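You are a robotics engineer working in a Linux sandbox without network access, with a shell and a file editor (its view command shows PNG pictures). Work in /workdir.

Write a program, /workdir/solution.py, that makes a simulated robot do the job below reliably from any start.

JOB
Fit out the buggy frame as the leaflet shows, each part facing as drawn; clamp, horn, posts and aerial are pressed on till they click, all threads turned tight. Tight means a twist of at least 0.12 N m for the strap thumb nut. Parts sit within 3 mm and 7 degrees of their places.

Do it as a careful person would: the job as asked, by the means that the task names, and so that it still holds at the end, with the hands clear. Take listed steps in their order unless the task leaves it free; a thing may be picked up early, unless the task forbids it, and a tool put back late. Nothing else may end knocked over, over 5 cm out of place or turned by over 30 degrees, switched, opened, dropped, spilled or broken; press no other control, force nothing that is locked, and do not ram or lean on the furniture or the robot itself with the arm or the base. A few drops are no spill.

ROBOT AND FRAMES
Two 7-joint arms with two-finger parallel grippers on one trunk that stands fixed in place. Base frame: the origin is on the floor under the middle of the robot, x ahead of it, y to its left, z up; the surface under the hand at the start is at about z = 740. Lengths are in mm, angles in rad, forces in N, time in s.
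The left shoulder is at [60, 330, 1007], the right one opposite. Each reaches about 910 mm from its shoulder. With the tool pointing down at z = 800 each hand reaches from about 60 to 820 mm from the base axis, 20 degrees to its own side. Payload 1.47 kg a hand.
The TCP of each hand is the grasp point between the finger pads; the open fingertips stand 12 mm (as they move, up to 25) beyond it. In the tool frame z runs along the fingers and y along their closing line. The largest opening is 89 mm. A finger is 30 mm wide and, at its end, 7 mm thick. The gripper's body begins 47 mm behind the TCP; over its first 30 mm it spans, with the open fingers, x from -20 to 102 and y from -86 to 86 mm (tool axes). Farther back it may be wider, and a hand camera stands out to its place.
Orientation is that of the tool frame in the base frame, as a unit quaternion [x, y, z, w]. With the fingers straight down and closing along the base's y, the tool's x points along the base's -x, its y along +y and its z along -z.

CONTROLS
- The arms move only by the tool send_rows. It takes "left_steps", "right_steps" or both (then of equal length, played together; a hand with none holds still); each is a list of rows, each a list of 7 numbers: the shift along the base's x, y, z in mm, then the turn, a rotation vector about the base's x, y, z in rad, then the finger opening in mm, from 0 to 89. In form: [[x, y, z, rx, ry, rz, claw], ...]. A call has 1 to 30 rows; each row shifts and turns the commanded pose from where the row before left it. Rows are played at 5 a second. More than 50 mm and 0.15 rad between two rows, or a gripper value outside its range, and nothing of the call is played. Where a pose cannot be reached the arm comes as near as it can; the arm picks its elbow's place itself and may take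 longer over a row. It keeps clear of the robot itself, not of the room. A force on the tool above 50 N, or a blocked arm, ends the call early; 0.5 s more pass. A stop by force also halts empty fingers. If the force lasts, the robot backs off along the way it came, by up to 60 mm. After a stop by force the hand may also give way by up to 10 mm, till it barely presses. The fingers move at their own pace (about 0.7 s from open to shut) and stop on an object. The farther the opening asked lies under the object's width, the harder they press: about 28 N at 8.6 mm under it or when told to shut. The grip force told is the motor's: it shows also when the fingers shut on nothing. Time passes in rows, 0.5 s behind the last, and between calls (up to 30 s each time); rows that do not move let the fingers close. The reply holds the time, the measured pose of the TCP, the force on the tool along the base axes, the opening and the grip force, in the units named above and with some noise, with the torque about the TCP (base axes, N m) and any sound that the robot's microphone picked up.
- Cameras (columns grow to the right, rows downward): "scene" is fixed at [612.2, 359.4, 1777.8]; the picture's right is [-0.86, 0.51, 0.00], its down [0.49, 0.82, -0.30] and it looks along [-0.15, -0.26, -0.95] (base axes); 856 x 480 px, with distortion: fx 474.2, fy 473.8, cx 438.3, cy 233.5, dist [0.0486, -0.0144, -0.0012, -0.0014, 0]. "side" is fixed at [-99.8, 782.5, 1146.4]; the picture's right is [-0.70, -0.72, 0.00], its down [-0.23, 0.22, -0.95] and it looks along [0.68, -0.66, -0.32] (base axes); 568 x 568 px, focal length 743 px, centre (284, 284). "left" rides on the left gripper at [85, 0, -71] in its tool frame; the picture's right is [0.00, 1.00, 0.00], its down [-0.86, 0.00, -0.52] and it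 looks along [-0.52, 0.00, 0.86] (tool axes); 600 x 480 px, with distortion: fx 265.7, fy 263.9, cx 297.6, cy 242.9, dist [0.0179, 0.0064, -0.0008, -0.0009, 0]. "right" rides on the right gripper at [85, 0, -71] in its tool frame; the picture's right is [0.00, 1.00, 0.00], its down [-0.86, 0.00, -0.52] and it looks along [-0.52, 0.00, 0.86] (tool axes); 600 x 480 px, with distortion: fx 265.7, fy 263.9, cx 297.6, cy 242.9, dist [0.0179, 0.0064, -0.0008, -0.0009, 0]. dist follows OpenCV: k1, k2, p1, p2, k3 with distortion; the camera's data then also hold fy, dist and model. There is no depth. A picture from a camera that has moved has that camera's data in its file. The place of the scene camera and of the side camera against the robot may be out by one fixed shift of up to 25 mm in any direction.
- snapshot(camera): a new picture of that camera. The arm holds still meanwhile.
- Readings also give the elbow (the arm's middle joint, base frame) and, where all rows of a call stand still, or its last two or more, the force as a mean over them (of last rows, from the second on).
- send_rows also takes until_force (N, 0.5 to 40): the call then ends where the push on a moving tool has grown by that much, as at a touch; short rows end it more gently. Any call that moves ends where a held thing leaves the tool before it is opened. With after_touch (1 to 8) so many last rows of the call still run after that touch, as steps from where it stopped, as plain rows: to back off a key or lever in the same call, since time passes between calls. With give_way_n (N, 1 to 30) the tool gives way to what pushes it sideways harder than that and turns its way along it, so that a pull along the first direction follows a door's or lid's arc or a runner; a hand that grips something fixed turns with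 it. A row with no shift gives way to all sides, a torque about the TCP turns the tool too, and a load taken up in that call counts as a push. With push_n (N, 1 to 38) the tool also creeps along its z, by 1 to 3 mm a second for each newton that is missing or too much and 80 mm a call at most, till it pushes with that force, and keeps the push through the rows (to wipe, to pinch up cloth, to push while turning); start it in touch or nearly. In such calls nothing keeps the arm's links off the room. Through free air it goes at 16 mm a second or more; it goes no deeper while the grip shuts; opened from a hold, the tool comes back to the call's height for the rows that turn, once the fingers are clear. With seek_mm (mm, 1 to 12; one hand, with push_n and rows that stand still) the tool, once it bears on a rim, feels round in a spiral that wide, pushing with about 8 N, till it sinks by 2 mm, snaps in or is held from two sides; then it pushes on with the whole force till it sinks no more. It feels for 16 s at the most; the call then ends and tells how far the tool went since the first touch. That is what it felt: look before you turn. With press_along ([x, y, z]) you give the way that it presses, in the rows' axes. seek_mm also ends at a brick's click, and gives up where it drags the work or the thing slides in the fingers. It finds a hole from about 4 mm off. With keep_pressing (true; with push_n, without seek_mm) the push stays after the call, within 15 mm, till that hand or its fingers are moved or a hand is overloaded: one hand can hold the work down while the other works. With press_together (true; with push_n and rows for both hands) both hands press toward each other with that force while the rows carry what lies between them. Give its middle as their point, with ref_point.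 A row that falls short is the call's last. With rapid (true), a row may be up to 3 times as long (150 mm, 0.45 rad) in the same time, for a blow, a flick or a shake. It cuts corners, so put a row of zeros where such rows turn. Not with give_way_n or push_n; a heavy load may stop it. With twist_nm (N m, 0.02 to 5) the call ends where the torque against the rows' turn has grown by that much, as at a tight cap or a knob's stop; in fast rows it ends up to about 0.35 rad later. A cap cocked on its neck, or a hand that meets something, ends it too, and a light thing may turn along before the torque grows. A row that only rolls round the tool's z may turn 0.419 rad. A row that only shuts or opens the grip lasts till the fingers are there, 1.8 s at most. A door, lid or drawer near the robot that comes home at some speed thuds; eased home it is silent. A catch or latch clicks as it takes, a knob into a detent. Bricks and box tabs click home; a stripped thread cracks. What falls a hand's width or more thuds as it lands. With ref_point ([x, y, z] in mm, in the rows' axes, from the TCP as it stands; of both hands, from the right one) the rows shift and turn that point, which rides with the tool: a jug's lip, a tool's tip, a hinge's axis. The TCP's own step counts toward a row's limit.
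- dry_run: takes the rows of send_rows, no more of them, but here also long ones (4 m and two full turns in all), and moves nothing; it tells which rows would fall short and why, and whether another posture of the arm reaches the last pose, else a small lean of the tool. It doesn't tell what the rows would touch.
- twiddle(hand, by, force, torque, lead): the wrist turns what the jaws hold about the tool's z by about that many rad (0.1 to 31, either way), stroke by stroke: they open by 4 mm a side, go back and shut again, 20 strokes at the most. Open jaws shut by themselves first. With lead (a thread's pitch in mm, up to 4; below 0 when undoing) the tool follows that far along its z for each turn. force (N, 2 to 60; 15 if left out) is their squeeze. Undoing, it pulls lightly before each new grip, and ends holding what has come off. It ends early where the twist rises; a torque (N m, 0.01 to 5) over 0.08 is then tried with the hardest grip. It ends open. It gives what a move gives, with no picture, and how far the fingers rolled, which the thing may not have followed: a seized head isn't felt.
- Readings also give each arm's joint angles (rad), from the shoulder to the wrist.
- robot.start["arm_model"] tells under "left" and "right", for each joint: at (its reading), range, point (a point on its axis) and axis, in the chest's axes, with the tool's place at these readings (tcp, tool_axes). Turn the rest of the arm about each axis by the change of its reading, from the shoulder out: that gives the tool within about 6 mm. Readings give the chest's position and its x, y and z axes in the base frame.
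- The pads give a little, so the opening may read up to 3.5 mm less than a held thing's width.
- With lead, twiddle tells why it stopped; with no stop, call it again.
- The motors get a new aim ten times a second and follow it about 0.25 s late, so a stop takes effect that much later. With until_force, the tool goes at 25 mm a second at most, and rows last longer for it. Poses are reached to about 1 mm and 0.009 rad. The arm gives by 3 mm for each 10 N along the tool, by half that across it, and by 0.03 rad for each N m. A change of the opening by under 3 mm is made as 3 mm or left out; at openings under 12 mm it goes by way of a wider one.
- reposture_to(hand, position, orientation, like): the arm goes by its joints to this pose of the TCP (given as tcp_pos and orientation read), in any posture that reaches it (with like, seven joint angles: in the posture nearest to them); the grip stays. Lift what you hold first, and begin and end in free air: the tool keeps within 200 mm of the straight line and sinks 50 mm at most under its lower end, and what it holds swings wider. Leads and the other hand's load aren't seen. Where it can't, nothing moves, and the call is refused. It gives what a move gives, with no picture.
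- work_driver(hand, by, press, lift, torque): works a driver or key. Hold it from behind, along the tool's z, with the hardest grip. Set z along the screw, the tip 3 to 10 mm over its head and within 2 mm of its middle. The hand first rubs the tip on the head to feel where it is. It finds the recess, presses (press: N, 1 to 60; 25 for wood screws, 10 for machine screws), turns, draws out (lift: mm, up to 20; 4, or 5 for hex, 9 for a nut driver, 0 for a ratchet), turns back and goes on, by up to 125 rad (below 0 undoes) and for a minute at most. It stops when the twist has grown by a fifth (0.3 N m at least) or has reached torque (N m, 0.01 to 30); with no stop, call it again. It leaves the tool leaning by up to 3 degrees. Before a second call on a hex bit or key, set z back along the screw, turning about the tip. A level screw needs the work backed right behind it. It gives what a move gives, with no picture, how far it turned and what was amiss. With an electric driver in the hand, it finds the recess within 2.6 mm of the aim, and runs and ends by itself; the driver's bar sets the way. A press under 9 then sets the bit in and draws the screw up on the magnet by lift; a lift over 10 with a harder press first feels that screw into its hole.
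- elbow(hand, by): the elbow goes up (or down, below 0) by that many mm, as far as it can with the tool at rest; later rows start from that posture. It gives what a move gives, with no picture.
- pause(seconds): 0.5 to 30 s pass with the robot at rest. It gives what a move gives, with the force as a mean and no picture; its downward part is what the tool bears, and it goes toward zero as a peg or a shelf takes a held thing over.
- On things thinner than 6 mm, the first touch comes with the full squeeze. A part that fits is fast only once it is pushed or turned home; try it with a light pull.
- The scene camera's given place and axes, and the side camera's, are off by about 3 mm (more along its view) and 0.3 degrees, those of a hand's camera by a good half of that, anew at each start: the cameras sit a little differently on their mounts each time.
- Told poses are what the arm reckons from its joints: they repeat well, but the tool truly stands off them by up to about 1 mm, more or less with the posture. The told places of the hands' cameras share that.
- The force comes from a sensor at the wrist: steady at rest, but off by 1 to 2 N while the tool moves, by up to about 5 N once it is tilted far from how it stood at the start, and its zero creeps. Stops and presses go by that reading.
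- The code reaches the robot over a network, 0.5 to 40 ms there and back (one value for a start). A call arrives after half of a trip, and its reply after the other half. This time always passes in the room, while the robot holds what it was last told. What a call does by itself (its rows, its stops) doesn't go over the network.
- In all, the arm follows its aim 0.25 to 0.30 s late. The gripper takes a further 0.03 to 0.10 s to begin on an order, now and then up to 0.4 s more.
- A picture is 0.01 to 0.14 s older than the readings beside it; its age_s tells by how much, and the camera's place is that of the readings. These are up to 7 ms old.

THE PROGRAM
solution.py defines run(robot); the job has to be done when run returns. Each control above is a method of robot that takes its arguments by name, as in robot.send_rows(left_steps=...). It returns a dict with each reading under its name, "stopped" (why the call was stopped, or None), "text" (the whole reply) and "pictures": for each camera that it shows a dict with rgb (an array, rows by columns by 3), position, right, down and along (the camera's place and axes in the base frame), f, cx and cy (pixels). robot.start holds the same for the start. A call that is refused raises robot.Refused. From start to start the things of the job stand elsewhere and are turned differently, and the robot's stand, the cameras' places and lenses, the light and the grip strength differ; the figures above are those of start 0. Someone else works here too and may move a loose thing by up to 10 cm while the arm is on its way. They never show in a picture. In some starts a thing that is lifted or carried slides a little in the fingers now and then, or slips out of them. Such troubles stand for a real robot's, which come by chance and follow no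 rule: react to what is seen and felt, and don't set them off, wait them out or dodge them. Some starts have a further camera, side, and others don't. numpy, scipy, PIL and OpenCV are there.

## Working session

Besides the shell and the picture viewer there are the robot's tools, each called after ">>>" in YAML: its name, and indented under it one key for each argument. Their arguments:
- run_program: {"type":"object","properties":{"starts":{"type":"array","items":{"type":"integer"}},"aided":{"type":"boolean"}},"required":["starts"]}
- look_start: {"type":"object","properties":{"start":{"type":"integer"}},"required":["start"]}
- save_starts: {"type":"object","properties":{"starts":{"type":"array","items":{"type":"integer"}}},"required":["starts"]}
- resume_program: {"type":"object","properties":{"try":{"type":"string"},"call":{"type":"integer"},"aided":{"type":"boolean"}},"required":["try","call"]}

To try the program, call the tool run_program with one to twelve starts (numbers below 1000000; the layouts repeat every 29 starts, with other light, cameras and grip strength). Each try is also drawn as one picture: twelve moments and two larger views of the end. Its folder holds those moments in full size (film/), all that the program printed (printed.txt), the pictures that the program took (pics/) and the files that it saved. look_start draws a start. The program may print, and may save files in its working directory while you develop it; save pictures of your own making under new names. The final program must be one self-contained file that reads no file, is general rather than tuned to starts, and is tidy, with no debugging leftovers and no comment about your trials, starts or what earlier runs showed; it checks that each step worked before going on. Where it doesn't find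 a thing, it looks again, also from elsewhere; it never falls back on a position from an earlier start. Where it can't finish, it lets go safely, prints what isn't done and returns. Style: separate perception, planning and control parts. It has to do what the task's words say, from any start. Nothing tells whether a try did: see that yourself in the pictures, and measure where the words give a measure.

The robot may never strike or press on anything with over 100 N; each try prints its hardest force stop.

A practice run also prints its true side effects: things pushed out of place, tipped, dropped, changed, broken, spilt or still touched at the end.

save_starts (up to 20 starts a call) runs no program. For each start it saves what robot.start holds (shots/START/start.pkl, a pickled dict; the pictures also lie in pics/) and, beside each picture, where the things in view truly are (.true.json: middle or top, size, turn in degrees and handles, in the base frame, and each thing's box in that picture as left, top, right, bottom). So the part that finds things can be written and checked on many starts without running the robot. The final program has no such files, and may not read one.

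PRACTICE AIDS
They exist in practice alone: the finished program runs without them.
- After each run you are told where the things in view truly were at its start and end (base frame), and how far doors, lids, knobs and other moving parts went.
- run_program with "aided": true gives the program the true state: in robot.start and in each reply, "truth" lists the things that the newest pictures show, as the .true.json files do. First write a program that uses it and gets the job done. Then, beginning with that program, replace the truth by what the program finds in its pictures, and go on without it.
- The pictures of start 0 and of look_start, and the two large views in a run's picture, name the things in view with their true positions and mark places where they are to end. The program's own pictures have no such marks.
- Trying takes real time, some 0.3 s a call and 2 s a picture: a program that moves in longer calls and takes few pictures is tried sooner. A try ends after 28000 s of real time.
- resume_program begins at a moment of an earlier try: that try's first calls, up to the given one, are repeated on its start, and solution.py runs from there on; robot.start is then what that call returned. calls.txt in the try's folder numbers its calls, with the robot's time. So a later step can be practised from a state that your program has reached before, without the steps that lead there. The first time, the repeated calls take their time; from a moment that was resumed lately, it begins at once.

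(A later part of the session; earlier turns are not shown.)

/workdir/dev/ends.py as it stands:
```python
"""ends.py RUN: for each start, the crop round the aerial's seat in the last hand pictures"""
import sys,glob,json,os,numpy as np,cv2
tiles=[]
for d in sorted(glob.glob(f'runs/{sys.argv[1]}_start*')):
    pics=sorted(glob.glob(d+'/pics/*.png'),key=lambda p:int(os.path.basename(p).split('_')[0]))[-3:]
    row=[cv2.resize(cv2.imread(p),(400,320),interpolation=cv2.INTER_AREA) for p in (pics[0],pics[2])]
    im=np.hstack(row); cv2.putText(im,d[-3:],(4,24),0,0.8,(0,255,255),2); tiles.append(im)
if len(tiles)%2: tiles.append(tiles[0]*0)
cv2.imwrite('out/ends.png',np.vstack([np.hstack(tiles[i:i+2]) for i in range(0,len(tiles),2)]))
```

>>> run_program:
  starts: [243,244,245,246,247,248,249,250,251,252,253,254]
  aided: false

```text
start 243: the program ran to its end; ended at 1116 s after 930 calls; force stops 0; side effects: none; picture: runs/061_start243/film.png
truly, at the start (base frame, mm): buggy motor middle [758.0, 211.0, 761.0], turned -168.0 degrees; speed controller middle [423.0, 221.0, 751.0], turned 149.0 degrees; receiver middle [615.0, 211.0, 749.0], turned -58.0 degrees; steering servo middle [482.0, -318.0, 762.0], turned -120.0 degrees; drive pack middle [427.0, 58.0, 751.0], turned -96.0 degrees; pack strap middle [380.0, -202.0, 749.0], turned 89.0 degrees; front buffer middle [633.0, 110.0, 749.0], turned -88.0 degrees; buffer brace middle [473.0, -98.0, 748.0], turned 93.0 degrees; short red damper stay middle [744.0, -372.0, 767.0], turned -90.0 degrees; tall blue damper stay middle [744.0, -428.0, 774.0], turned -90.0 degrees; motor clamp middle [753.0, 115.0, 748.0], turned -1.0 degrees; strap thumb nut middle [433.0, -418.0, 746.0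], turned -147.0 degrees; body post middle [632.0, -369.0, 778.0], turned -90.0 degrees; strap thumb nut middle [457.0, -256.0, 746.0], turned -117.0 degrees; body post middle [632.0, -429.0, 778.0], turned -90.0 degrees; servo horn middle [446.0, -369.0, 746.0], turned 14.0 degrees
truly, at the end (base frame, mm): buggy motor middle [670.0, -25.0, 765.0], turned -90.0 degrees; speed controller middle [666.0, -84.0, 755.0], turned -90.0 degrees; receiver middle [666.0, -126.0, 753.0], turned -90.0 degrees; steering servo middle [667.0, -169.0, 766.0], turned -90.0 degrees; drive pack middle [592.0, -96.0, 755.0], turned -90.0 degrees; pack strap middle [380.0, -202.0, 749.0], turned 89.0 degrees; front buffer middle [633.0, 110.0, 749.0], turned -88.0 degrees; buffer brace middle [473.0, -98.0, 748.0], turned 93.0 degrees; short red damper stay middle [744.0, -372.0, 767.0], turned -90.0 degrees; tall blue damper stay middle [744.0, -428.0, 774.0], turned -90.0 degrees; motor clamp middle [668.0, -27.0, 770.0], turned -90.0 degrees; strap thumb nut middle [433.0, -418.0, 746.0], turned -147.0 degrees; body post middle [632.0, -369.0, 778.0], turned -90.0 degrees; strap thumb nut middle [457.0, -256.0, 746.0], turned -117.0 degrees; body post middle [632.0, -429.0, 778.0], turned -90.0 degrees; servo horn middle [658.0, -178.0, 791.0], turned -91.0 degrees
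horn: the fingers missed the horn
clamp: the clamp is not home
clamp: the clamp is not home
clamp: the clamp is not home
clamp: the clamp is not home
clamp: the clamp is not home
clamp: the clamp is not home
clamp: the clamp is not home
clamp: the clamp is not home
clamp: the clamp is not home
clamp: the clamp is not home
clamp: the clamp is not home
clamp: the clamp is not home
clamp: the clamp is not home
clamp: the clamp is not home
clamp: the clamp is not home
clamp: the clamp is not home
Giving up: the clamp could not be fitted.
Not done: clamp, buffer, strap, brace, nut, tall stay, short stay, post, aerial.

start 244: the program ran to its end; ended at 1134 s after 746 calls; force stops 0; side effects: none; picture: runs/061_start244/film.png
truly, at the start (base frame, mm): buggy motor middle [651.0, 294.0, 758.0], turned -171.0 degrees; speed controller middle [681.0, 213.0, 751.0], turned 76.0 degrees; receiver middle [439.0, 233.0, 749.0], turned 86.0 degrees; steering servo middle [310.0, -287.0, 762.0], turned -136.0 degrees; drive pack middle [293.0, 98.0, 751.0], turned -81.0 degrees; pack strap middle [344.0, -78.0, 749.0], turned -84.0 degrees; front buffer middle [411.0, 161.0, 749.0], turned -83.0 degrees; buffer brace middle [270.0, -81.0, 748.0], turned 3.0 degrees; short red damper stay middle [559.0, -291.0, 767.0], turned -91.0 degrees; tall blue damper stay middle [558.0, -347.0, 774.0], turned -91.0 degrees; motor clamp middle [296.0, 255.0, 748.0], turned 102.0 degrees; strap thumb nut middle [238.0, -392.0, 746.0], turned -74.0 degrees; body post middle [447.0, -287.0, 778.0], turned -91.0 degrees; strap thumb nut middle [635.0, -331.0, 746.0], turned 75.0 degrees; body post middle [446.0, -347.0, 778.0], turned -91.0 degrees; servo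 horn middle [247.0, -239.0, 746.0], turned -137.0 degrees
truly, at the end (base frame, mm): buggy motor middle [651.0, 294.0, 758.0], turned -171.0 degrees; speed controller middle [681.0, 213.0, 751.0], turned 76.0 degrees; receiver middle [439.0, 233.0, 749.0], turned 86.0 degrees; steering servo middle [310.0, -287.0, 762.0], turned -136.0 degrees; drive pack middle [293.0, 98.0, 751.0], turned -81.0 degrees; pack strap middle [344.0, -78.0, 749.0], turned -84.0 degrees; front buffer middle [411.0, 161.0, 749.0], turned -83.0 degrees; buffer brace middle [270.0, -81.0, 748.0], turned 3.0 degrees; short red damper stay middle [559.0, -291.0, 767.0], turned -91.0 degrees; tall blue damper stay middle [558.0, -347.0, 774.0], turned -91.0 degrees; motor clamp middle [296.0, 255.0, 748.0], turned 102.0 degrees; strap thumb nut middle [238.0, -392.0, 746.0], turned -74.0 degrees; body post middle [447.0, -287.0, 778.0], turned -91.0 degrees; strap thumb nut middle [635.0, -331.0, 746.0], turned 75.0 degrees; body post middle [446.0, -347.0, 778.0], turned -91.0 degrees; servo horn middle [247.0, -239.0, 746.0], turned -137.0 degrees
servo: the right hand fell short
servo: the servo is not found
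servo: the right hand fell short
servo: the servo is not found
servo: the servo is not found
servo: the servo is not found
servo: the servo is not found
servo: the servo is not found
servo: the servo is not found
servo: the servo is not found
servo: the servo is not found
servo: the servo is not found
servo: the servo is not found
servo: the servo is not found
servo: the servo is not found
servo: the servo is not found
servo: the servo is not found
servo: the servo is not found
Giving up: the servo could not be fitted.
Not done: servo, receiver, controller, motor, pack, horn, clamp, buffer, strap, brace, nut, tall stay, short stay, post, aerial.

start 245: the program ran to its end; ended at 1198 s after 689 calls; force stops 0; side effects: none; picture: runs/061_start245/film.png
truly, at the start (base frame, mm): buggy motor middle [647.0, 205.0, 758.0], turned -169.0 degrees; speed controller middle [503.0, 236.0, 751.0], turned -35.0 degrees; receiver middle [383.0, 260.0, 749.0], turned 10.0 degrees; steering servo middle [301.0, -244.0, 762.0], turned 137.0 degrees; drive pack middle [338.0, 162.0, 751.0], turned -8.0 degrees; pack strap middle [410.0, -89.0, 749.0], turned -90.0 degrees; front buffer middle [404.0, 339.0, 749.0], turned -95.0 degrees; buffer brace middle [328.0, 3.0, 748.0], turned 127.0 degrees; short red damper stay middle [602.0, -263.0, 767.0], turned -87.0 degrees; tall blue damper stay middle [605.0, -319.0, 774.0], turned -87.0 degrees; motor clamp middle [533.0, 317.0, 748.0], turned -18.0 degrees; strap thumb nut middle [361.0, -175.0, 746.0], turned 138.0 degrees; body post middle [490.0, -267.0, 778.0], turned -87.0 degrees; strap thumb nut middle [682.0, -310.0, 746.0], turned -85.0 degrees; body post middle [493.0, -327.0, 778.0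], turned -87.0 degrees; servo horn middle [290.0, -176.0, 746.0], turned 168.0 degrees
truly, at the end (base frame, mm): buggy motor middle [569.0, 82.0, 762.0], turned -93.0 degrees; speed controller middle [566.0, 22.0, 755.0], turned -93.0 degrees; receiver middle [564.0, -20.0, 753.0], turned 87.0 degrees; steering servo middle [562.0, -64.0, 766.0], turned -93.0 degrees; drive pack middle [492.0, 13.0, 755.0], turned 87.0 degrees; pack strap middle [491.0, 13.0, 776.0], turned -93.0 degrees; front buffer middle [521.0, -177.0, 753.0], turned -93.0 degrees; buffer brace middle [521.0, -175.0, 770.0], turned 88.0 degrees; short red damper stay middle [524.0, -116.0, 789.0], turned -92.0 degrees; tall blue damper stay middle [535.0, 141.0, 796.0], turned -92.0 degrees; motor clamp middle [570.0, 76.0, 767.0], turned -92.0 degrees; strap thumb nut middle [488.0, -65.0, 779.0], turned 141.0 degrees; body post middle [549.0, -176.0, 797.0], turned 150.0 degrees; strap thumb nut middle [495.0, 91.0, 779.0], turned 170.0 degrees; body post middle [493.0, -173.0, 797.0], turned -59.0 degrees; servo horn middle [553.0, -74.0, 791.0], turned -89.0 degrees
controller: the controller is not home
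controller: the fingers missed the controller
All parts are fitted.

start 246: the program ran to its end; ended at 1145 s after 662 calls; force stops 0; side effects: none; picture: runs/061_start246/film.png
truly, at the start (base frame, mm): buggy motor middle [370.0, 343.0, 758.0], turned 178.0 degrees; speed controller middle [354.0, 289.0, 751.0], turned -6.0 degrees; receiver middle [242.0, 59.0, 749.0], turned -63.0 degrees; steering servo middle [318.0, -202.0, 762.0], turned 16.0 degrees; drive pack middle [287.0, 204.0, 751.0], turned 21.0 degrees; pack strap middle [243.0, -165.0, 749.0], turned -96.0 degrees; front buffer middle [439.0, 209.0, 749.0], turned -97.0 degrees; buffer brace middle [296.0, -18.0, 748.0], turned -78.0 degrees; short red damper stay middle [551.0, -250.0, 767.0], turned -91.0 degrees; tall blue damper stay middle [550.0, -306.0, 774.0], turned -91.0 degrees; motor clamp middle [320.0, 87.0, 748.0], turned -70.0 degrees; strap thumb nut middle [272.0, -307.0, 746.0], turned -9.0 degrees; body post middle [439.0, -247.0, 778.0], turned -91.0 degrees; strap thumb nut middle [303.0, -359.0, 746.0], turned 59.0 degrees; body post middle [438.0, -307.0, 778.0], turned -91.0 degrees; servo horn middle [711.0, -239.0, 746.0], turned -132.0 degrees
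truly, at the end (base frame, mm): buggy motor middle [517.0, 84.0, 762.0], turned -93.0 degrees; speed controller middle [513.0, 24.0, 755.0], turned 87.0 degrees; receiver middle [510.0, -18.0, 753.0], turned -93.0 degrees; steering servo middle [507.0, -61.0, 766.0], turned -93.0 degrees; drive pack middle [438.0, 16.0, 755.0], turned 87.0 degrees; pack strap middle [439.0, 17.0, 776.0], turned 87.0 degrees; front buffer middle [465.0, -175.0, 753.0], turned -93.0 degrees; buffer brace middle [465.0, -172.0, 770.0], turned 87.0 degrees; short red damper stay middle [468.0, -113.0, 789.0], turned -93.0 degrees; tall blue damper stay middle [484.0, 144.0, 796.0], turned 87.0 degrees; motor clamp middle [518.0, 78.0, 767.0], turned 87.0 degrees; strap thumb nut middle [433.0, -62.0, 779.0], turned -54.0 degrees; body post middle [493.0, -173.0, 797.0], turned -140.0 degrees; strap thumb nut middle [443.0, 94.0, 779.0], turned 55.0 degrees; body post middle [437.0, -170.0, 797.0], turned 71.0 degrees; servo horn middle [498.0, -71.0, 791.0], turned -93.0 degrees
motor: the motor is not where it was
motor: the motor is not home
clamp: the clamp is no longer square in the fingers
clamp: the clamp moved in the fingers
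tall stay: the tall stay moved in the fingers
All parts are fitted.

start 247: the program ran to its end; ended at 1336 s after 762 calls; force stops 0; side effects: none; picture: runs/061_start247/film.png
truly, at the start (base frame, mm): buggy motor middle [698.0, 374.0, 758.0], turned 129.0 degrees; speed controller middle [417.0, 447.0, 751.0], turned 40.0 degrees; receiver middle [323.0, 364.0, 749.0], turned -173.0 degrees; steering servo middle [334.0, -27.0, 762.0], turned -158.0 degrees; drive pack middle [362.0, 190.0, 751.0], turned -90.0 degrees; pack strap middle [303.0, 168.0, 749.0], turned -81.0 degrees; front buffer middle [469.0, 323.0, 749.0], turned -110.0 degrees; buffer brace middle [300.0, 47.0, 748.0], turned -85.0 degrees; short red damper stay middle [606.0, -138.0, 767.0], turned -89.0 degrees; tall blue damper stay middle [608.0, -194.0, 774.0], turned -89.0 degrees; motor clamp middle [411.0, 229.0, 748.0], turned 180.0 degrees; strap thumb nut middle [307.0, -177.0, 746.0], turned -140.0 degrees; body post middle [494.0, -139.0, 778.0], turned -89.0 degrees; strap thumb nut middle [394.0, -74.0, 746.0], turned -20.0 degrees; body post middle [496.0, -199.0, 778.0], turned -89.0 degrees; servo horn middle [763.0, -254.0, 746.0], turned -63.0 degrees
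truly, at the end (base frame, mm): buggy motor middle [566.0, 176.0, 762.0], turned -91.0 degrees; speed controller middle [564.0, 116.0, 755.0], turned -91.0 degrees; receiver middle [563.0, 74.0, 753.0], turned -91.0 degrees; steering servo middle [562.0, 31.0, 766.0], turned -91.0 degrees; drive pack middle [489.0, 106.0, 755.0], turned 89.0 degrees; pack strap middle [489.0, 106.0, 776.0], turned 89.0 degrees; front buffer middle [523.0, -84.0, 753.0], turned -91.0 degrees; buffer brace middle [523.0, -81.0, 770.0], turned 89.0 degrees; short red damper stay middle [524.0, -23.0, 789.0], turned -91.0 degrees; tall blue damper stay middle [530.0, 235.0, 796.0], turned -91.0 degrees; motor clamp middle [567.0, 170.0, 767.0], turned -91.0 degrees; strap thumb nut middle [491.0, 184.0, 779.0], turned -48.0 degrees; body post middle [551.0, -82.0, 797.0], turned 165.0 degrees; strap thumb nut middle [488.0, 28.0, 779.0], turned 166.0 degrees; body post middle [495.0, -80.0, 797.0], turned -60.0 degrees; servo horn middle [552.0, 21.0, 791.0], turned -90.0 degrees
servo: the servo slipped
motor: the motor slipped
motor: the motor is not home
horn: the horn is not where it was
tall stay: the tall stay moved in the fingers
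aerial: the aerial moved in the fingers
All parts are fitted.

start 248: the program ran to its end; ended at 1148 s after 675 calls; force stops 0; side effects: none; picture: runs/061_start248/film.png
truly, at the start (base frame, mm): buggy motor middle [435.0, 236.0, 758.0], turned 138.0 degrees; speed controller middle [398.0, -17.0, 751.0], turned 79.0 degrees; receiver middle [321.0, -26.0, 749.0], turned -26.0 degrees; steering servo middle [309.0, -302.0, 762.0], turned 73.0 degrees; drive pack middle [340.0, 71.0, 751.0], turned 20.0 degrees; pack strap middle [397.0, -142.0, 749.0], turned -97.0 degrees; front buffer middle [508.0, 157.0, 749.0], turned -86.0 degrees; buffer brace middle [333.0, -152.0, 748.0], turned -171.0 degrees; short red damper stay middle [607.0, -291.0, 767.0], turned -84.0 degrees; tall blue damper stay middle [613.0, -347.0, 774.0], turned -84.0 degrees; motor clamp middle [795.0, 235.0, 748.0], turned -101.0 degrees; strap thumb nut middle [357.0, -258.0, 746.0], turned 98.0 degrees; body post middle [496.0, -300.0, 778.0], turned -84.0 degrees; strap thumb nut middle [296.0, -77.0, 746.0], turned 85.0 degrees; body post middle [502.0, -360.0, 778.0], turned -84.0 degrees; servo horn middle [351.0, -295.0, 746.0], turned 118.0 degrees
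truly, at the end (base frame, mm): buggy motor middle [565.0, 27.0, 762.0], turned -90.0 degrees; speed controller middle [563.0, -33.0, 755.0], turned -90.0 degrees; receiver middle [563.0, -75.0, 753.0], turned -90.0 degrees; steering servo middle [563.0, -118.0, 766.0], turned -90.0 degrees; drive pack middle [489.0, -45.0, 755.0], turned 90.0 degrees; pack strap middle [489.0, -45.0, 776.0], turned -90.0 degrees; front buffer middle [528.0, -234.0, 753.0], turned -90.0 degrees; buffer brace middle [527.0, -231.0, 770.0], turned -90.0 degrees; short red damper stay middle [527.0, -173.0, 789.0], turned -90.0 degrees; tall blue damper stay middle [527.0, 85.0, 796.0], turned 90.0 degrees; motor clamp middle [565.0, 21.0, 767.0], turned -90.0 degrees; strap thumb nut middle [489.0, -123.0, 779.0], turned 102.0 degrees; body post middle [555.0, -231.0, 797.0], turned -98.0 degrees; strap thumb nut middle [489.0, 33.0, 779.0], turned 100.0 degrees; body post middle [499.0, -231.0, 797.0], turned -84.0 degrees; servo horn middle [554.0, -129.0, 791.0], turned -89.0 degrees
motor: the motor is not home
All parts are fitted.

start 249: the program ran to its end; ended at 1322 s after 787 calls; force stops 0; side effects: none; picture: runs/061_start249/film.png
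truly, at the start (base frame, mm): buggy motor middle [808.0, 160.0, 758.0], turned -176.0 degrees; speed controller middle [383.0, 207.0, 751.0], turned 85.0 degrees; receiver middle [293.0, 67.0, 749.0], turned 124.0 degrees; steering servo middle [713.0, -451.0, 762.0], turned 4.0 degrees; drive pack middle [373.0, 3.0, 751.0], turned -88.0 degrees; pack strap middle [398.0, -192.0, 749.0], turned -93.0 degrees; front buffer middle [537.0, 108.0, 749.0], turned -94.0 degrees; buffer brace middle [338.0, -170.0, 748.0], turned 179.0 degrees; short red damper stay middle [600.0, -353.0, 767.0], turned -90.0 degrees; tall blue damper stay middle [600.0, -409.0, 774.0], turned -90.0 degrees; motor clamp middle [495.0, 212.0, 748.0], turned 51.0 degrees; strap thumb nut middle [549.0, -460.0, 746.0], turned 78.0 degrees; body post middle [488.0, -351.0, 778.0], turned -90.0 degrees; strap thumb nut middle [299.0, -84.0, 746.0], turned 60.0 degrees; body post middle [488.0, -411.0, 778.0], turned -90.0 degrees; servo horn middle [395.0, -314.0, 746.0], turned -7.0 degrees
truly, at the end (base frame, mm): buggy motor middle [567.0, -22.0, 762.0], turned -90.0 degrees; speed controller middle [564.0, -83.0, 755.0], turned 90.0 degrees; receiver middle [564.0, -125.0, 753.0], turned 90.0 degrees; steering servo middle [565.0, -168.0, 766.0], turned -90.0 degrees; drive pack middle [490.0, -96.0, 755.0], turned 90.0 degrees; pack strap middle [490.0, -96.0, 776.0], turned 90.0 degrees; front buffer middle [529.0, -284.0, 753.0], turned -89.0 degrees; buffer brace middle [529.0, -281.0, 770.0], turned 90.0 degrees; short red damper stay middle [529.0, -224.0, 789.0], turned -90.0 degrees; tall blue damper stay middle [526.0, 34.0, 796.0], turned -90.0 degrees; motor clamp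 middle [565.0, -29.0, 767.0], turned -90.0 degrees; strap thumb nut middle [489.0, -18.0, 779.0], turned 24.0 degrees; body post middle [557.0, -281.0, 797.0], turned -179.0 degrees; strap thumb nut middle [490.0, -174.0, 779.0], turned 106.0 degrees; body post middle [501.0, -282.0, 797.0], turned 31.0 degrees; servo horn middle [556.0, -178.0, 791.0], turned -88.0 degrees
servo: the fingers missed the servo
servo: the fingers missed the servo
servo: the fingers missed the servo
servo: the fingers missed the servo
servo: the fingers missed the servo
servo: the servo is not found
motor: the motor is not home
aerial: the aerial moved in the fingers
aerial: the aerial moved in the fingers
aerial: the aerial moved in the fingers
All parts are fitted.

start 250: the program ran to its end; ended at 1303 s after 734 calls; force stops 0; side effects: none; picture: runs/061_start250/film.png
truly, at the start (base frame, mm): buggy motor middle [832.0, 233.0, 758.0], turned -5.0 degrees; speed controller middle [497.0, 342.0, 751.0], turned -84.0 degrees; receiver middle [430.0, -14.0, 749.0], turned -105.0 degrees; steering servo middle [427.0, -149.0, 762.0], turned 149.0 degrees; drive pack middle [439.0, 99.0, 751.0], turned 84.0 degrees; pack strap middle [491.0, -76.0, 749.0], turned -90.0 degrees; front buffer middle [555.0, 219.0, 749.0], turned -93.0 degrees; buffer brace middle [435.0, -259.0, 748.0], turned -108.0 degrees; short red damper stay middle [700.0, -253.0, 767.0], turned -90.0 degrees; tall blue damper stay middle [700.0, -309.0, 774.0], turned -90.0 degrees; motor clamp middle [425.0, 284.0, 748.0], turned 146.0 degrees; strap thumb nut middle [462.0, -352.0, 746.0], turned 56.0 degrees; body post middle [588.0, -251.0, 778.0], turned -90.0 degrees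; strap thumb nut middle [791.0, -291.0, 746.0], turned -76.0 degrees; body post middle [588.0, -311.0, 778.0], turned -90.0 degrees; servo horn middle [552.0, -344.0, 749.0], turned 144.0 degrees
truly, at the end (base frame, mm): buggy motor middle [672.0, 82.0, 762.0], turned -91.0 degrees; speed controller middle [668.0, 22.0, 755.0], turned -91.0 degrees; receiver middle [668.0, -20.0, 753.0], turned 89.0 degrees; steering servo middle [667.0, -63.0, 766.0], turned -90.0 degrees; drive pack middle [594.0, 11.0, 755.0], turned 89.0 degrees; pack strap middle [594.0, 11.0, 776.0], turned -91.0 degrees; front buffer middle [630.0, -178.0, 753.0], turned -91.0 degrees; buffer brace middle [630.0, -176.0, 770.0], turned -91.0 degrees; short red damper stay middle [630.0, -118.0, 789.0], turned 89.0 degrees; tall blue damper stay middle [634.0, 140.0, 796.0], turned -91.0 degrees; motor clamp middle [671.0, 76.0, 767.0], turned -91.0 degrees; strap thumb nut middle [595.0, 89.0, 779.0], turned 105.0 degrees; body post middle [657.0, -176.0, 797.0], turned -15.0 degrees; strap thumb nut middle [593.0, -67.0, 779.0], turned -15.0 degrees; body post middle [601.0, -175.0, 797.0], turned 150.0 degrees; servo horn middle [658.0, -73.0, 791.0], turned -89.0 degrees
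horn: the horn is no longer square in the fingers
clamp: the clamp moved in the fingers
buffer: the fingers missed the buffer
short stay: the short stay moved in the fingers
aerial: the aerial moved in the fingers
aerial: the aerial moved in the fingers
All parts are fitted.

start 251: the program ran to its end; ended at 1274 s after 718 calls; force stops 0; side effects: none; picture: runs/061_start251/film.png
truly, at the start (base frame, mm): buggy motor middle [628.0, 249.0, 758.0], turned -56.0 degrees; speed controller middle [385.0, 281.0, 751.0], turned 125.0 degrees; receiver middle [244.0, -3.0, 749.0], turned -154.0 degrees; steering servo middle [292.0, -213.0, 762.0], turned -88.0 degrees; drive pack middle [306.0, 101.0, 751.0], turned -135.0 degrees; pack strap middle [331.0, -86.0, 749.0], turned -86.0 degrees; front buffer middle [455.0, 220.0, 749.0], turned -175.0 degrees; buffer brace middle [286.0, -115.0, 748.0], turned -1.0 degrees; short red damper stay middle [550.0, -303.0, 767.0], turned -90.0 degrees; tall blue damper stay middle [550.0, -359.0, 774.0], turned -90.0 degrees; motor clamp middle [273.0, 221.0, 748.0], turned -109.0 degrees; strap thumb nut middle [293.0, -300.0, 746.0], turned 72.0 degrees; body post middle [438.0, -301.0, 778.0], turned -90.0 degrees; strap thumb nut middle [512.0, -401.0, 746.0], turned 173.0 degrees; body post middle [438.0, -361.0, 778.0], turned -90.0 degrees; servo horn middle [634.0, -317.0, 746.0], turned 96.0 degrees
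truly, at the end (base frame, mm): buggy motor middle [517.0, 30.0, 762.0], turned -91.0 degrees; speed controller middle [513.0, -30.0, 755.0], turned -92.0 degrees; receiver middle [513.0, -72.0, 753.0], turned -92.0 degrees; steering servo middle [511.0, -115.0, 766.0], turned -92.0 degrees; drive pack middle [439.0, -40.0, 755.0], turned -92.0 degrees; pack strap middle [440.0, -39.0, 776.0], turned 88.0 degrees; front buffer middle [472.0, -230.0, 753.0], turned -92.0 degrees; buffer brace middle [472.0, -227.0, 770.0], turned -92.0 degrees; short red damper stay middle [473.0, -168.0, 789.0], turned 88.0 degrees; tall blue damper stay middle [480.0, 89.0, 796.0], turned -91.0 degrees; motor clamp middle [517.0, 24.0, 767.0], turned -92.0 degrees; strap thumb nut middle [437.0, -118.0, 779.0], turned -74.0 degrees; body post middle [500.0, -227.0, 797.0], turned -45.0 degrees; strap thumb nut middle [441.0, 38.0, 779.0], turned -162.0 degrees; body post middle [444.0, -226.0, 797.0], turned 104.0 degrees; servo horn middle [502.0, -125.0, 791.0], turned -89.0 degrees
controller: the controller moved in the fingers
motor: the motor is not home
horn: the horn is not home
brace: the brace slipped
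All parts are fitted.

start 252: the program ran to its end; ended at 1361 s after 996 calls; force stops 0; side effects: none; picture: runs/061_start252/film.png
truly, at the start (base frame, mm): buggy motor middle [498.0, 348.0, 758.0], turned -140.0 degrees; speed controller middle [808.0, 191.0, 751.0], turned 144.0 degrees; receiver middle [423.0, 169.0, 749.0], turned -104.0 degrees; steering servo middle [383.0, -135.0, 762.0], turned 59.0 degrees; drive pack middle [372.0, 285.0, 751.0], turned 83.0 degrees; pack strap middle [449.0, -105.0, 749.0], turned -95.0 degrees; front buffer middle [525.0, 250.0, 749.0], turned -87.0 degrees; buffer brace middle [372.0, -306.0, 748.0], turned -103.0 degrees; short red damper stay middle [651.0, -255.0, 767.0], turned -83.0 degrees; tall blue damper stay middle [657.0, -311.0, 774.0], turned -83.0 degrees; motor clamp middle [414.0, 41.0, 748.0], turned -83.0 degrees; strap thumb nut middle [418.0, -241.0, 746.0], turned -115.0 degrees; body post middle [539.0, -266.0, 778.0], turned -83.0 degrees; strap thumb nut middle [349.0, -254.0, 746.0], turned 179.0 degrees; body post middle [546.0, -325.0, 778.0], turned -83.0 degrees; servo horn middle [361.0, -69.0, 746.0], turned -29.0 degrees
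truly, at the end (base frame, mm): buggy motor middle [611.0, 77.0, 762.0], turned -89.0 degrees; speed controller middle [610.0, 17.0, 755.0], turned 91.0 degrees; receiver middle [611.0, -26.0, 753.0], turned -89.0 degrees; steering servo middle [612.0, -69.0, 766.0], turned -89.0 degrees; drive pack middle [537.0, 4.0, 755.0], turned 91.0 degrees; pack strap middle [537.0, 4.0, 776.0], turned -89.0 degrees; front buffer middle [578.0, -185.0, 753.0], turned -89.0 degrees; buffer brace middle [578.0, -182.0, 770.0], turned 91.0 degrees; short red damper stay middle [651.0, -255.0, 767.0], turned -83.0 degrees; tall blue damper stay middle [657.0, -311.0, 774.0], turned -83.0 degrees; motor clamp middle [612.0, 71.0, 767.0], turned -89.0 degrees; strap thumb nut middle [538.0, -75.0, 779.0], turned -84.0 degrees; body post middle [539.0, -266.0, 778.0], turned -83.0 degrees; strap thumb nut middle [418.0, 81.0, 746.0], turned -96.0 degrees; body post middle [546.0, -325.0, 778.0], turned -83.0 degrees; servo horn middle [603.0, -79.0, 791.0], turned -85.0 degrees
motor: the motor is not where it was
motor: the motor is not home
nut: the nut moved in the fingers
nut: the nut moved in the fingers
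nut: the nut moved in the fingers
nut: the nut moved in the fingers
nut: the nut moved in the fingers
nut: the nut moved in the fingers
nut: the nut moved in the fingers
nut: the nut moved in the fingers
nut: the nut moved in the fingers
nut: the nut moved in the fingers
nut: the nut moved in the fingers
nut: the nut moved in the fingers
Giving up: the nut could not be fitted.
Not done: nut, tall stay, short stay, post, aerial.

start 253: the program ran to its end; ended at 1471 s after 879 calls; force stops 0; side effects: none; picture: runs/061_start253/film.png
truly, at the start (base frame, mm): buggy motor middle [746.0, 202.0, 758.0], turned -9.0 degrees; speed controller middle [458.0, 185.0, 751.0], turned -126.0 degrees; receiver middle [451.0, 253.0, 749.0], turned -47.0 degrees; steering servo middle [427.0, -269.0, 762.0], turned -161.0 degrees; drive pack middle [453.0, 46.0, 751.0], turned 178.0 degrees; pack strap middle [488.0, -97.0, 749.0], turned -90.0 degrees; front buffer middle [509.0, 317.0, 749.0], turned 95.0 degrees; buffer brace middle [420.0, -123.0, 748.0], turned -26.0 degrees; short red damper stay middle [684.0, -272.0, 767.0], turned -90.0 degrees; tall blue damper stay middle [684.0, -328.0, 774.0], turned -90.0 degrees; motor clamp middle [629.0, 351.0, 748.0], turned 96.0 degrees; strap thumb nut middle [446.0, -19.0, 746.0], turned 157.0 degrees; body post middle [572.0, -269.0, 778.0], turned -90.0 degrees; strap thumb nut middle [813.0, -290.0, 746.0], turned 154.0 degrees; body post middle [572.0, -329.0, 778.0], turned -90.0 degrees; servo horn middle [610.0, -240.0, 749.0], turned 90.0 degrees
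truly, at the end (base frame, mm): buggy motor middle [668.0, 80.0, 762.0], turned -91.0 degrees; speed controller middle [668.0, 20.0, 755.0], turned -91.0 degrees; receiver middle [667.0, -22.0, 753.0], turned -91.0 degrees; steering servo middle [666.0, -65.0, 766.0], turned -91.0 degrees; drive pack middle [594.0, 9.0, 755.0], turned -91.0 degrees; pack strap middle [593.0, 10.0, 776.0], turned -91.0 degrees; front buffer middle [628.0, -180.0, 753.0], turned -91.0 degrees; buffer brace middle [628.0, -177.0, 770.0], turned 89.0 degrees; short red damper stay middle [629.0, -119.0, 789.0], turned 89.0 degrees; tall blue damper stay middle [634.0, 138.0, 796.0], turned -91.0 degrees; motor clamp middle [671.0, 74.0, 767.0], turned 89.0 degrees; strap thumb nut middle [592.0, -69.0, 779.0], turned 74.0 degrees; body post middle [656.0, -178.0, 797.0], turned 118.0 degrees; strap thumb nut middle [595.0, 87.0, 779.0], turned 36.0 degrees; body post middle [600.0, -177.0, 797.0], turned -91.0 degrees; servo horn middle [657.0, -75.0, 791.0], turned -92.0 degrees
pack: the fingers missed the pack
pack: the pack moved in the fingers
clamp: the clamp moved in the fingers
nut: the nut slipped
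nut: the nut slipped
nut: the nut is no longer square in the fingers
aerial: the aerial moved in the fingers
aerial: the aerial moved in the fingers
aerial: the aerial moved in the fingers
aerial: the aerial does not click
All parts are fitted.

start 254: the program ran to its end; ended at 1312 s after 836 calls; force stops 0; side effects: none; picture: runs/061_start254/film.png
truly, at the start (base frame, mm): buggy motor middle [637.0, 203.0, 758.0], turned 85.0 degrees; speed controller middle [420.0, 162.0, 751.0], turned 9.0 degrees; receiver middle [249.0, -156.0, 749.0], turned 53.0 degrees; steering servo middle [280.0, -386.0, 762.0], turned 78.0 degrees; drive pack middle [318.0, -1.0, 751.0], turned -104.0 degrees; pack strap middle [331.0, -199.0, 749.0], turned -90.0 degrees; front buffer middle [544.0, 105.0, 749.0], turned -97.0 degrees; buffer brace middle [267.0, -245.0, 748.0], turned 147.0 degrees; short red damper stay middle [563.0, -373.0, 767.0], turned -90.0 degrees; tall blue damper stay middle [563.0, -429.0, 774.0], turned -90.0 degrees; motor clamp middle [347.0, 205.0, 748.0], turned -72.0 degrees; strap thumb nut middle [329.0, -468.0, 746.0], turned -25.0 degrees; body post middle [451.0, -372.0, 778.0], turned -90.0 degrees; strap thumb nut middle [485.0, -343.0, 750.0], turned 18.0 degrees; body post middle [451.0, -432.0, 778.0], turned -90.0 degrees; servo horn middle [409.0, -369.0, 755.0], turned 5.0 degrees
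truly, at the end (base frame, mm): buggy motor middle [518.0, -24.0, 762.0], turned -91.0 degrees; speed controller middle [515.0, -84.0, 755.0], turned -90.0 degrees; receiver middle [514.0, -126.0, 753.0], turned 89.0 degrees; steering servo middle [514.0, -169.0, 766.0], turned -91.0 degrees; drive pack middle [441.0, -95.0, 755.0], turned -91.0 degrees; pack strap middle [441.0, -94.0, 776.0], turned -91.0 degrees; front buffer middle [476.0, -284.0, 753.0], turned -91.0 degrees; buffer brace middle [476.0, -282.0, 770.0], turned 89.0 degrees; short red damper stay middle [477.0, -223.0, 789.0], turned -91.0 degrees; tall blue damper stay middle [481.0, 35.0, 796.0], turned 89.0 degrees; motor clamp middle [518.0, -30.0, 767.0], turned 89.0 degrees; strap thumb nut middle [442.0, -17.0, 779.0], turned -59.0 degrees; body post middle [504.0, -282.0, 797.0], turned 148.0 degrees; strap thumb nut middle [440.0, -173.0, 779.0], turned -36.0 degrees; body post middle [448.0, -281.0, 797.0], turned 120.0 degrees; servo horn middle [505.0, -179.0, 791.0], turned -91.0 degrees
motor: the motor is not home
horn: the horn moved in the fingers
horn: the horn does not go into its seat
horn: the frame is not where it was
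horn: the frame is not where it was
horn: the frame is not where it was
horn: the horn is not home
clamp: the clamp moved in the fingers
aerial: the aerial moved in the fingers
aerial: the aerial moved in the fingers
All parts are fitted.
```

```bash
cd /workdir
cp -r dev/src dev/src_before_v5; python3 dev/ends.py 061; cp out/ends.png out/ends061.png; for s in 243 244 252; do echo $s; ls runs/061_start$s/pics/*.png | sed 's/.*\///;s/_/ /;s/.png//' | sort -n | awk '{printf "%s%s ", $1, substr($2,1,1)}' | cut -c1-900; echo; done; head -c 1500 runs/061_start244/calls.txt | awk '{printf "%s:%s:%s ", $1,$2,substr($4,1,4)}'
```

```text
243
000l 000r 000s 000s 003l 006l 008l 010l 013l 015l 021r 024r 027r 030r 032r 035r 039r 046r 050r 052r 061r 069l 076l 079l 081l 084l 093l 100r 107r 112r 114r 121r 127l 133l 137l 139l 141l 150l 153l 160l 163l 165l 167l 177l 183r 192r 195r 198r 201r 205r 208r 215r 218r 227r 233l 240r 247r 250r 252r 265r 280r 287l 294l 297l 305l 309l 312l 318l 321l 330l 333l 337l 344l 348l 350l 360l 364l 365l 368l 371l 374l 380l 383l 385l 399l 402l 403l 406l 409l 412l 419l 422l 424l 436l 439l 440l 443l 446l 450l 456l 459l 461l 463l 475l 479l 480l 483l 486l 489l 495l 498l 500l 502l 523l 526l 527l 530l 533l 536l 543l 546l 548l 550l 552l 573l 576l 577l 580l 583l 586l 592l 595l 597l 608l 612l 613l 616l 619l 622l 628l 631l 633l 635l 664l 667l 668l 671l 674l 677l 683l 686l 688l 701l 704l 705l 708l 711l 714l 720l 723l 725l 727l 737l 741l 742l 745l 748l 751l 757l 760l 762l 764l 766l 777l 780l 781l 784l 787l 790l 797l 

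244
000l 000r 000s 000s 007l 009l 011l 014l 016l 019l 024r 027r 029r 031r 034r 036r 042r 045r 049r 057l 062l 065l 113r 116r 120r 126l 135l 138l 145r 155r 158r 161r 165r 173l 177l 180l 228r 231r 234r 240l 244l 247l 254r 258r 261r 264r 268r 273l 282l 285l 291r 296r 299r 302r 305r 314l 318l 321l 329r 338r 342r 346r 349r 356l 360l 363l 369r 374r 377r 381r 384r 390l 399l 402l 408r 412r 416r 420r 423r 432l 436l 439l 446r 452r 456r 460r 463r 469l 474l 477l 483r 487r 490r 493r 496r 503l 511l 514l 520r 524r 528r 532r 535r 543l 547l 550l 558r 566r 570r 574r 578r 584l 588l 591l 597r 601r 605r 609r 612r 619l 627l 630l 638r 646r 650r 654r 657r 664l 673l 676l 682r 686r 689r 693r 696r 704l 708l 711l 717r 721r 724r 728r 731r 739l 743l 746l 753r 758r 762r 765r 768r 775l 783l 786l 792r 796r 

252
000l 000r 000s 000s 007l 009l 011l 014l 016l 019l 027r 030r 033r 036r 038r 041r 045r 052r 056r 058r 067r 071r 078r 081r 083r 096r 102l 109l 112l 115l 124l 127l 130l 133l 137l 140l 143l 146l 152r 157r 160r 167l 173l 177l 179l 187l 191l 194l 197l 200l 207l 210l 212l 220l 223l 229l 232l 235l 244l 250r 256r 261r 270r 277l 280l 287l 290l 292l 294l 296l 308l 330l 334l 340l 343l 352l 355l 358l 365l 368l 370l 372l 374l 385l 401l 405l 411l 415l 417l 422l 425l 431l 434l 436l 443l 446l 454r 460r 464r 466r 474r 477r 484r 487r 489r 491r 499r 503r 511r 515r 518r 524r 527r 529r 555r 559r 568r 572r 575r 582r 585r 587r 589r 603r 607r 615r 619r 622r 628r 631r 633r 635r 644r 651r 654r 660r 663r 665r 675r 679r 687r 690r 694r 700r 703r 705r 707r 718r 722r 730r 733r 736r 743r 746r 748r 750r 761r 765r 773r 776r 779r 785r 788r 790r 792r 810r 814r 822r 825r 828r 834r 837r 839r 841r 850r 855r 863r 866r 869r 875r 

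1:1.6:elbo 2:8.2:send 3:12.9:send 4:14.5:send 5:14.5:snap 6:16.7:send 7:16.7:snap 8:19.1:send 9:19.1:snap 10:21.3:send 11:21.3:snap 12:24.9:send 13:24.9:snap 14:27.1:send 15:27.1:snap 16:30.1:send 17:36.6:send 18:41.4:send 19:41.4:snap 20:43.6:send 21:43.6:snap 22:46.0:send 23:46.0:snap 24:48.1:send 25:48.1:snap 26:51.8:send 27:51.8:snap 28:54.0:send 29:54.0:snap 30:84.8:elbo 31:85.5:dry_ 32:90.5:send 33:90.5:snap 34:91.3:dry_ 35:93.2:send 36:93.2:snap 37:94.0:dry_ 38:97.1:send 39:97.1:snap 40:98.2:dry_ 41:103.0:send 42:104.4:elbo 43:104.5:dry_ 44:109.2:send 45:109.2:snap 46:110.3:elbo 47:110.7:dry_ 48:115.0:send 49:115.0:snap 50:115.4:dry_ 51:117.2:send 52:117.2:snap 53:117.6:dry_ 54:121.0:send 55:122.6:elbo 56:123.4:dry_ 57:123.5:dry_ 58:123.5:dry_ 59:123.5:dry_ 60:123.5:dry_ 61:123.5:dry_ 62:123.5:dry_ 63:123.5:dry_ 64:123.5:dry_ 65:123.5:dry_ 66:123.5:dry_ 67:123.5:dry_ 68:123.5:dry_ 69:123.5:dry_ 70:123.5:dry_ 71:124.1:dry_ 72:125.8:send 73:127.2:repo 74:128.0:dry_ 75:128.0:dry_ 76:128.0:dry_ 77:128.1:dry_ 78:128.1:dry_ 79:128: 
```

View /workdir/runs/061_start244/film.png

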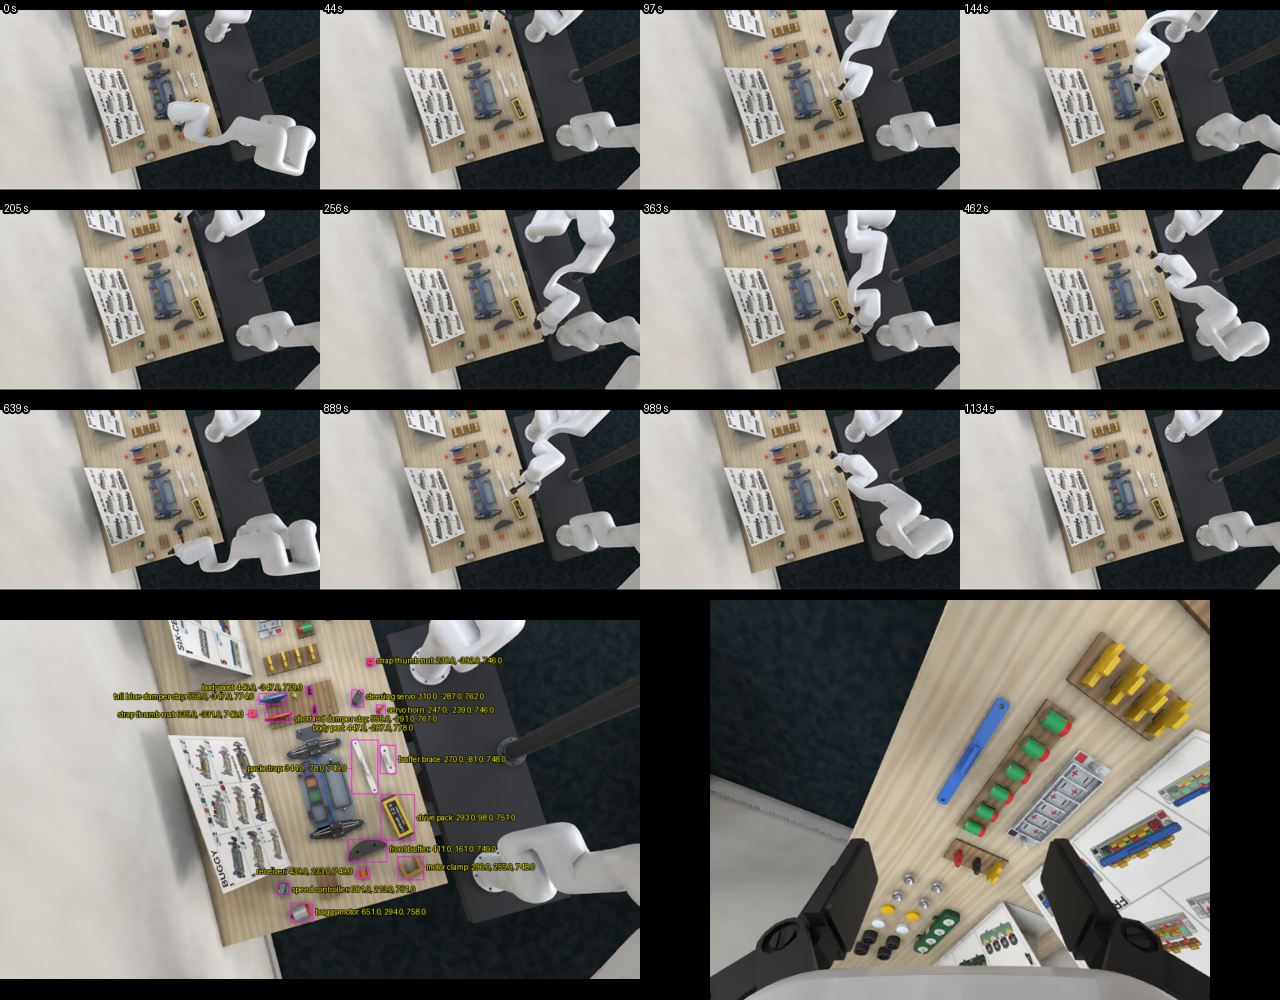

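```bash
cd /workdir; sed -n 60,210p dev/src/d_search.py
```

```text
def likeness(shape, places, view, span=0.0):
    """Of poses with one middle, slid level by up to span, the one most like the view in colour.

    Gives that likeness, from 0 to 1, and the pose.
    """
    middle = carry(places[0], shape.middle)
    sight, distance = unit(middle - view.eye), np.linalg.norm(middle - view.eye)
    first = unit(np.cross(view.place[:3, 1], sight))
    pitch = max(shape.grain, 0.7 * distance / view.focal[0])
    inner = int(shape.radius / np.sqrt(max(1 - (shape.radius / distance) ** 2, 0.4)) / pitch) + 4
    slide = int(span / pitch)
    ticks = np.arange(-inner - slide, inner + slide + 1) * pitch
    grid = middle + ticks[None, :, None] * first + ticks[:, None, None] * np.cross(sight, first)
    core = grid[slide:len(grid) - slide, slide:len(grid) - slide]
    rays = unit(core - view.eye).reshape(-1, 3)
    seen = view.read(view.open, grid)
    matches = {colour: seen * view.read(view.match(COLOUR_NAMES[colour]), grid) + (1 - seen) * 0.4
               for colour in set(shape.colours)}
    best = -1.0, places[0]
    for place in places:
        _, colours, bodies = cast([(shape, place)], view.eye, rays)
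        colours = np.where(bodies == 0, colours, -1).reshape(core.shape[:2])
        scores, total = 0, 1e-9
        for colour, match in matches.items():
            patch = np.uint8(colours == colour)
            if patch.any():
                ring = cv2.dilate(patch, np.ones((3, 3)), iterations=3) * (colours < 0)
                weight = np.sqrt(patch.sum())
                template = patch / patch.sum() - 0.7 * ring / max(ring.sum(), 1)
                scores += weight * cv2.matchTemplate(match, np.float32(template), cv2.TM_CCORR)
                total += weight
        scores = np.atleast_2d(scores / total)
        row, column = np.unravel_index(scores.argmax(), scores.shape)
        if scores.max() > best[0]:
            ray = grid[inner + row, inner + column] - view.eye
            best = scores.max(), shifted(place, view.eye + ray * (middle[2] - view.eye[2]) / ray[2] - middle)
    return best


def best_views(points, views, most):
    """The views that show the points best: whole, near and from above."""
    merits = []
    for view in views:
        sight = points.mean(0) - view.eye
        shown = view.read(view.open, points[None]).mean() * (sight @ view.place[:3, 2] > 0)
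        merits.append((shown > 0.4) * shown ** 3 * -sight[2] / (sight @ sight))
    return [views[i] for i in np.argsort(merits)[::-1][:most] if merits[i] > 0]


def few_points(shape, place, count=40):
    return carry(place, shape.skin[::len(shape.skin) // count + 1])


LYING = (3, 3, 0.2, 0.002, 0.002, 0.08)
LEANING = (3, 3, 4, 0.2, 0.2, 0.1)


def preference(views, first, second, others):
    """How clearly the views show the first bodies rather than the second ones, from -1 to 1."""
    votes = [np.zeros(1)]
    for view in views:
        mask = view.covered(first + second, 0) * view.open
        stride = int(np.sqrt(mask.sum() / 3000)) + 1
        mask = mask[::stride, ::stride] > 0
        if mask.any():
            rays, colours = view.rays(stride * np.argwhere(mask)[:, ::-1]), np.zeros((2, *mask.shape), int)
            for image, bodies in zip(colours, (first, second)):
                image[mask] = cast(bodies + others, view.eye, rays)[1]
            differ = cv2.morphologyEx(np.uint8(colours[0] != colours[1]), cv2.MORPH_OPEN, np.ones((2, 2))) > 0
            matches = np.take_along_axis(np.array([view.match(name)[::stride, ::stride] for name in PALETTE]),
                                         colours, 0)
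            votes.append((matches[0] - matches[1])[differ])
    votes = np.hstack(votes)
    return votes.sum() / (np.abs(votes).sum() + 0.03 * len(votes) + 5)


def judged(thing, views, others, freedom, expected=False):
    """The thing fitted to the views together, with a score from 0 to 1 for its outline and colours.

    If it is expected there, like colours round it do not count against it.
    """
    shape = thing.kind.shape
    fit = fit_pose(shape, thing.place, views, freedom, [view.gripper + others for view in views],
                   slack=0.7 * (len(views) > 1))
    colours = np.mean([likeness(shape, [fit.place], view)[0] for view in views])
    if expected and colours < 0.7:
        colours = max(colours, 0.7 * preference(views, [(shape, fit.place)], [], others))
    plain = fit.place[2, 2] < -0.9 and not thing.kind.two_faced  # a plain underside fits almost any face
    odds = 0.85 if plain else 1.0
    return Thing(thing.name, fit.place, odds * np.sqrt(fit.share * max(colours, 0)))


def triangulated(thing, views):
    """A thing's pose, moved to where the lines of sight to it meet."""
    shape, normal, pull = thing.kind.shape, 0.002 * np.eye(3), np.zeros(3)
    for view in views:
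        sight = unit(carry(likeness(shape, [thing.place], view, 25)[1], shape.middle) - view.eye)
        across = np.eye(3) - np.outer(sight, sight)
        normal, pull = normal + across, pull + across @ (view.eye - thing.middle)
    return shifted(thing.place, np.linalg.solve(normal, pull))


def freely_fitted(name, starts, views, others, level):
    """The best fit, at any lean and height over the table, from some poses to start at."""
    best = Thing(name, starts[0])
    for start in starts:
        thing = Thing(name, start)
        for _ in range(2):
            thing = judged(thing, views, others, LEANING, True)
        if thing.score > best.score and carry(thing.place, thing.kind.shape.corners)[:, 2].min() > level - 1.5:
            best = thing
    return best


def leaning(lying, views, others, level):
    """A thing that was fitted as lying flat, or a pose leaning on others that the views show better."""
    shape, tilts = lying.kind.shape, [np.zeros(3)]
    if shape.radius < 30:
        tilts += [angle * turn(Z * way * np.pi / 3) @ X for angle in (0.35, 0.8) for way in range(6)]
    starts = [turned(start, tilt, carry(start, shape.middle))
              for start in (lying.place, triangulated(lying, views)) for tilt in tilts]
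    best = freely_fitted(lying.name, starts, views, others, level)
    return likeliest(best, best.lookalikes(), views, others, LEANING) if best.score > lying.score + 0.04 else lying


def perched(poor, views, others, level):
    """A thing that was fitted poorly, or a pose on top of others near there that the views show clearly."""
    kind, shape, best = poor.kind, poor.kind.shape, Thing(poor.name)
    yaws = np.linspace(0, 2 * np.pi, int(2 * shape.radius / shape.grain) + 1, endpoint=False)
    starts = [likeness(shape, [kind.resting(down, *poor.middle[:2], level + rise, yaw) for yaw in yaws], view, 40)[1]
              for down, rise, view in itertools.product(kind.rests, (16, 34), views[:2])]
    while (better := freely_fitted(poor.name, starts, views, others, level)).score > best.score + 0.02:
        best, stride = better, 0.2 * shape.radius * better.place[:3, shape.lengthwise]
        starts = [shifted(turned(best.place, angle * Z, best.middle), way * stride)
                  for angle, way in itertools.product((-0.22, 0, 0.22), (-1, 0, 1))]
    if best.score < max(0.62, poor.score + 0.08):
        return poor
    return likeliest(best, best.lookalikes(), views, others, LEANING)


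def likeliest(best, rivals, views, others, freedom):
    """A fitted thing, or the one of its rivals that the views clearly show better."""
    for rival in rivals:
        rival = judged(rival, views, others, freedom, True)
        lead, needed = rival.score - best.score, 0.3 * (best.place[2, 2] > -0.9)
        if lead > -0.15 and 3 * lead + preference(views, [rival.body], [best.body], others) > needed:
            best = rival
    return best
```

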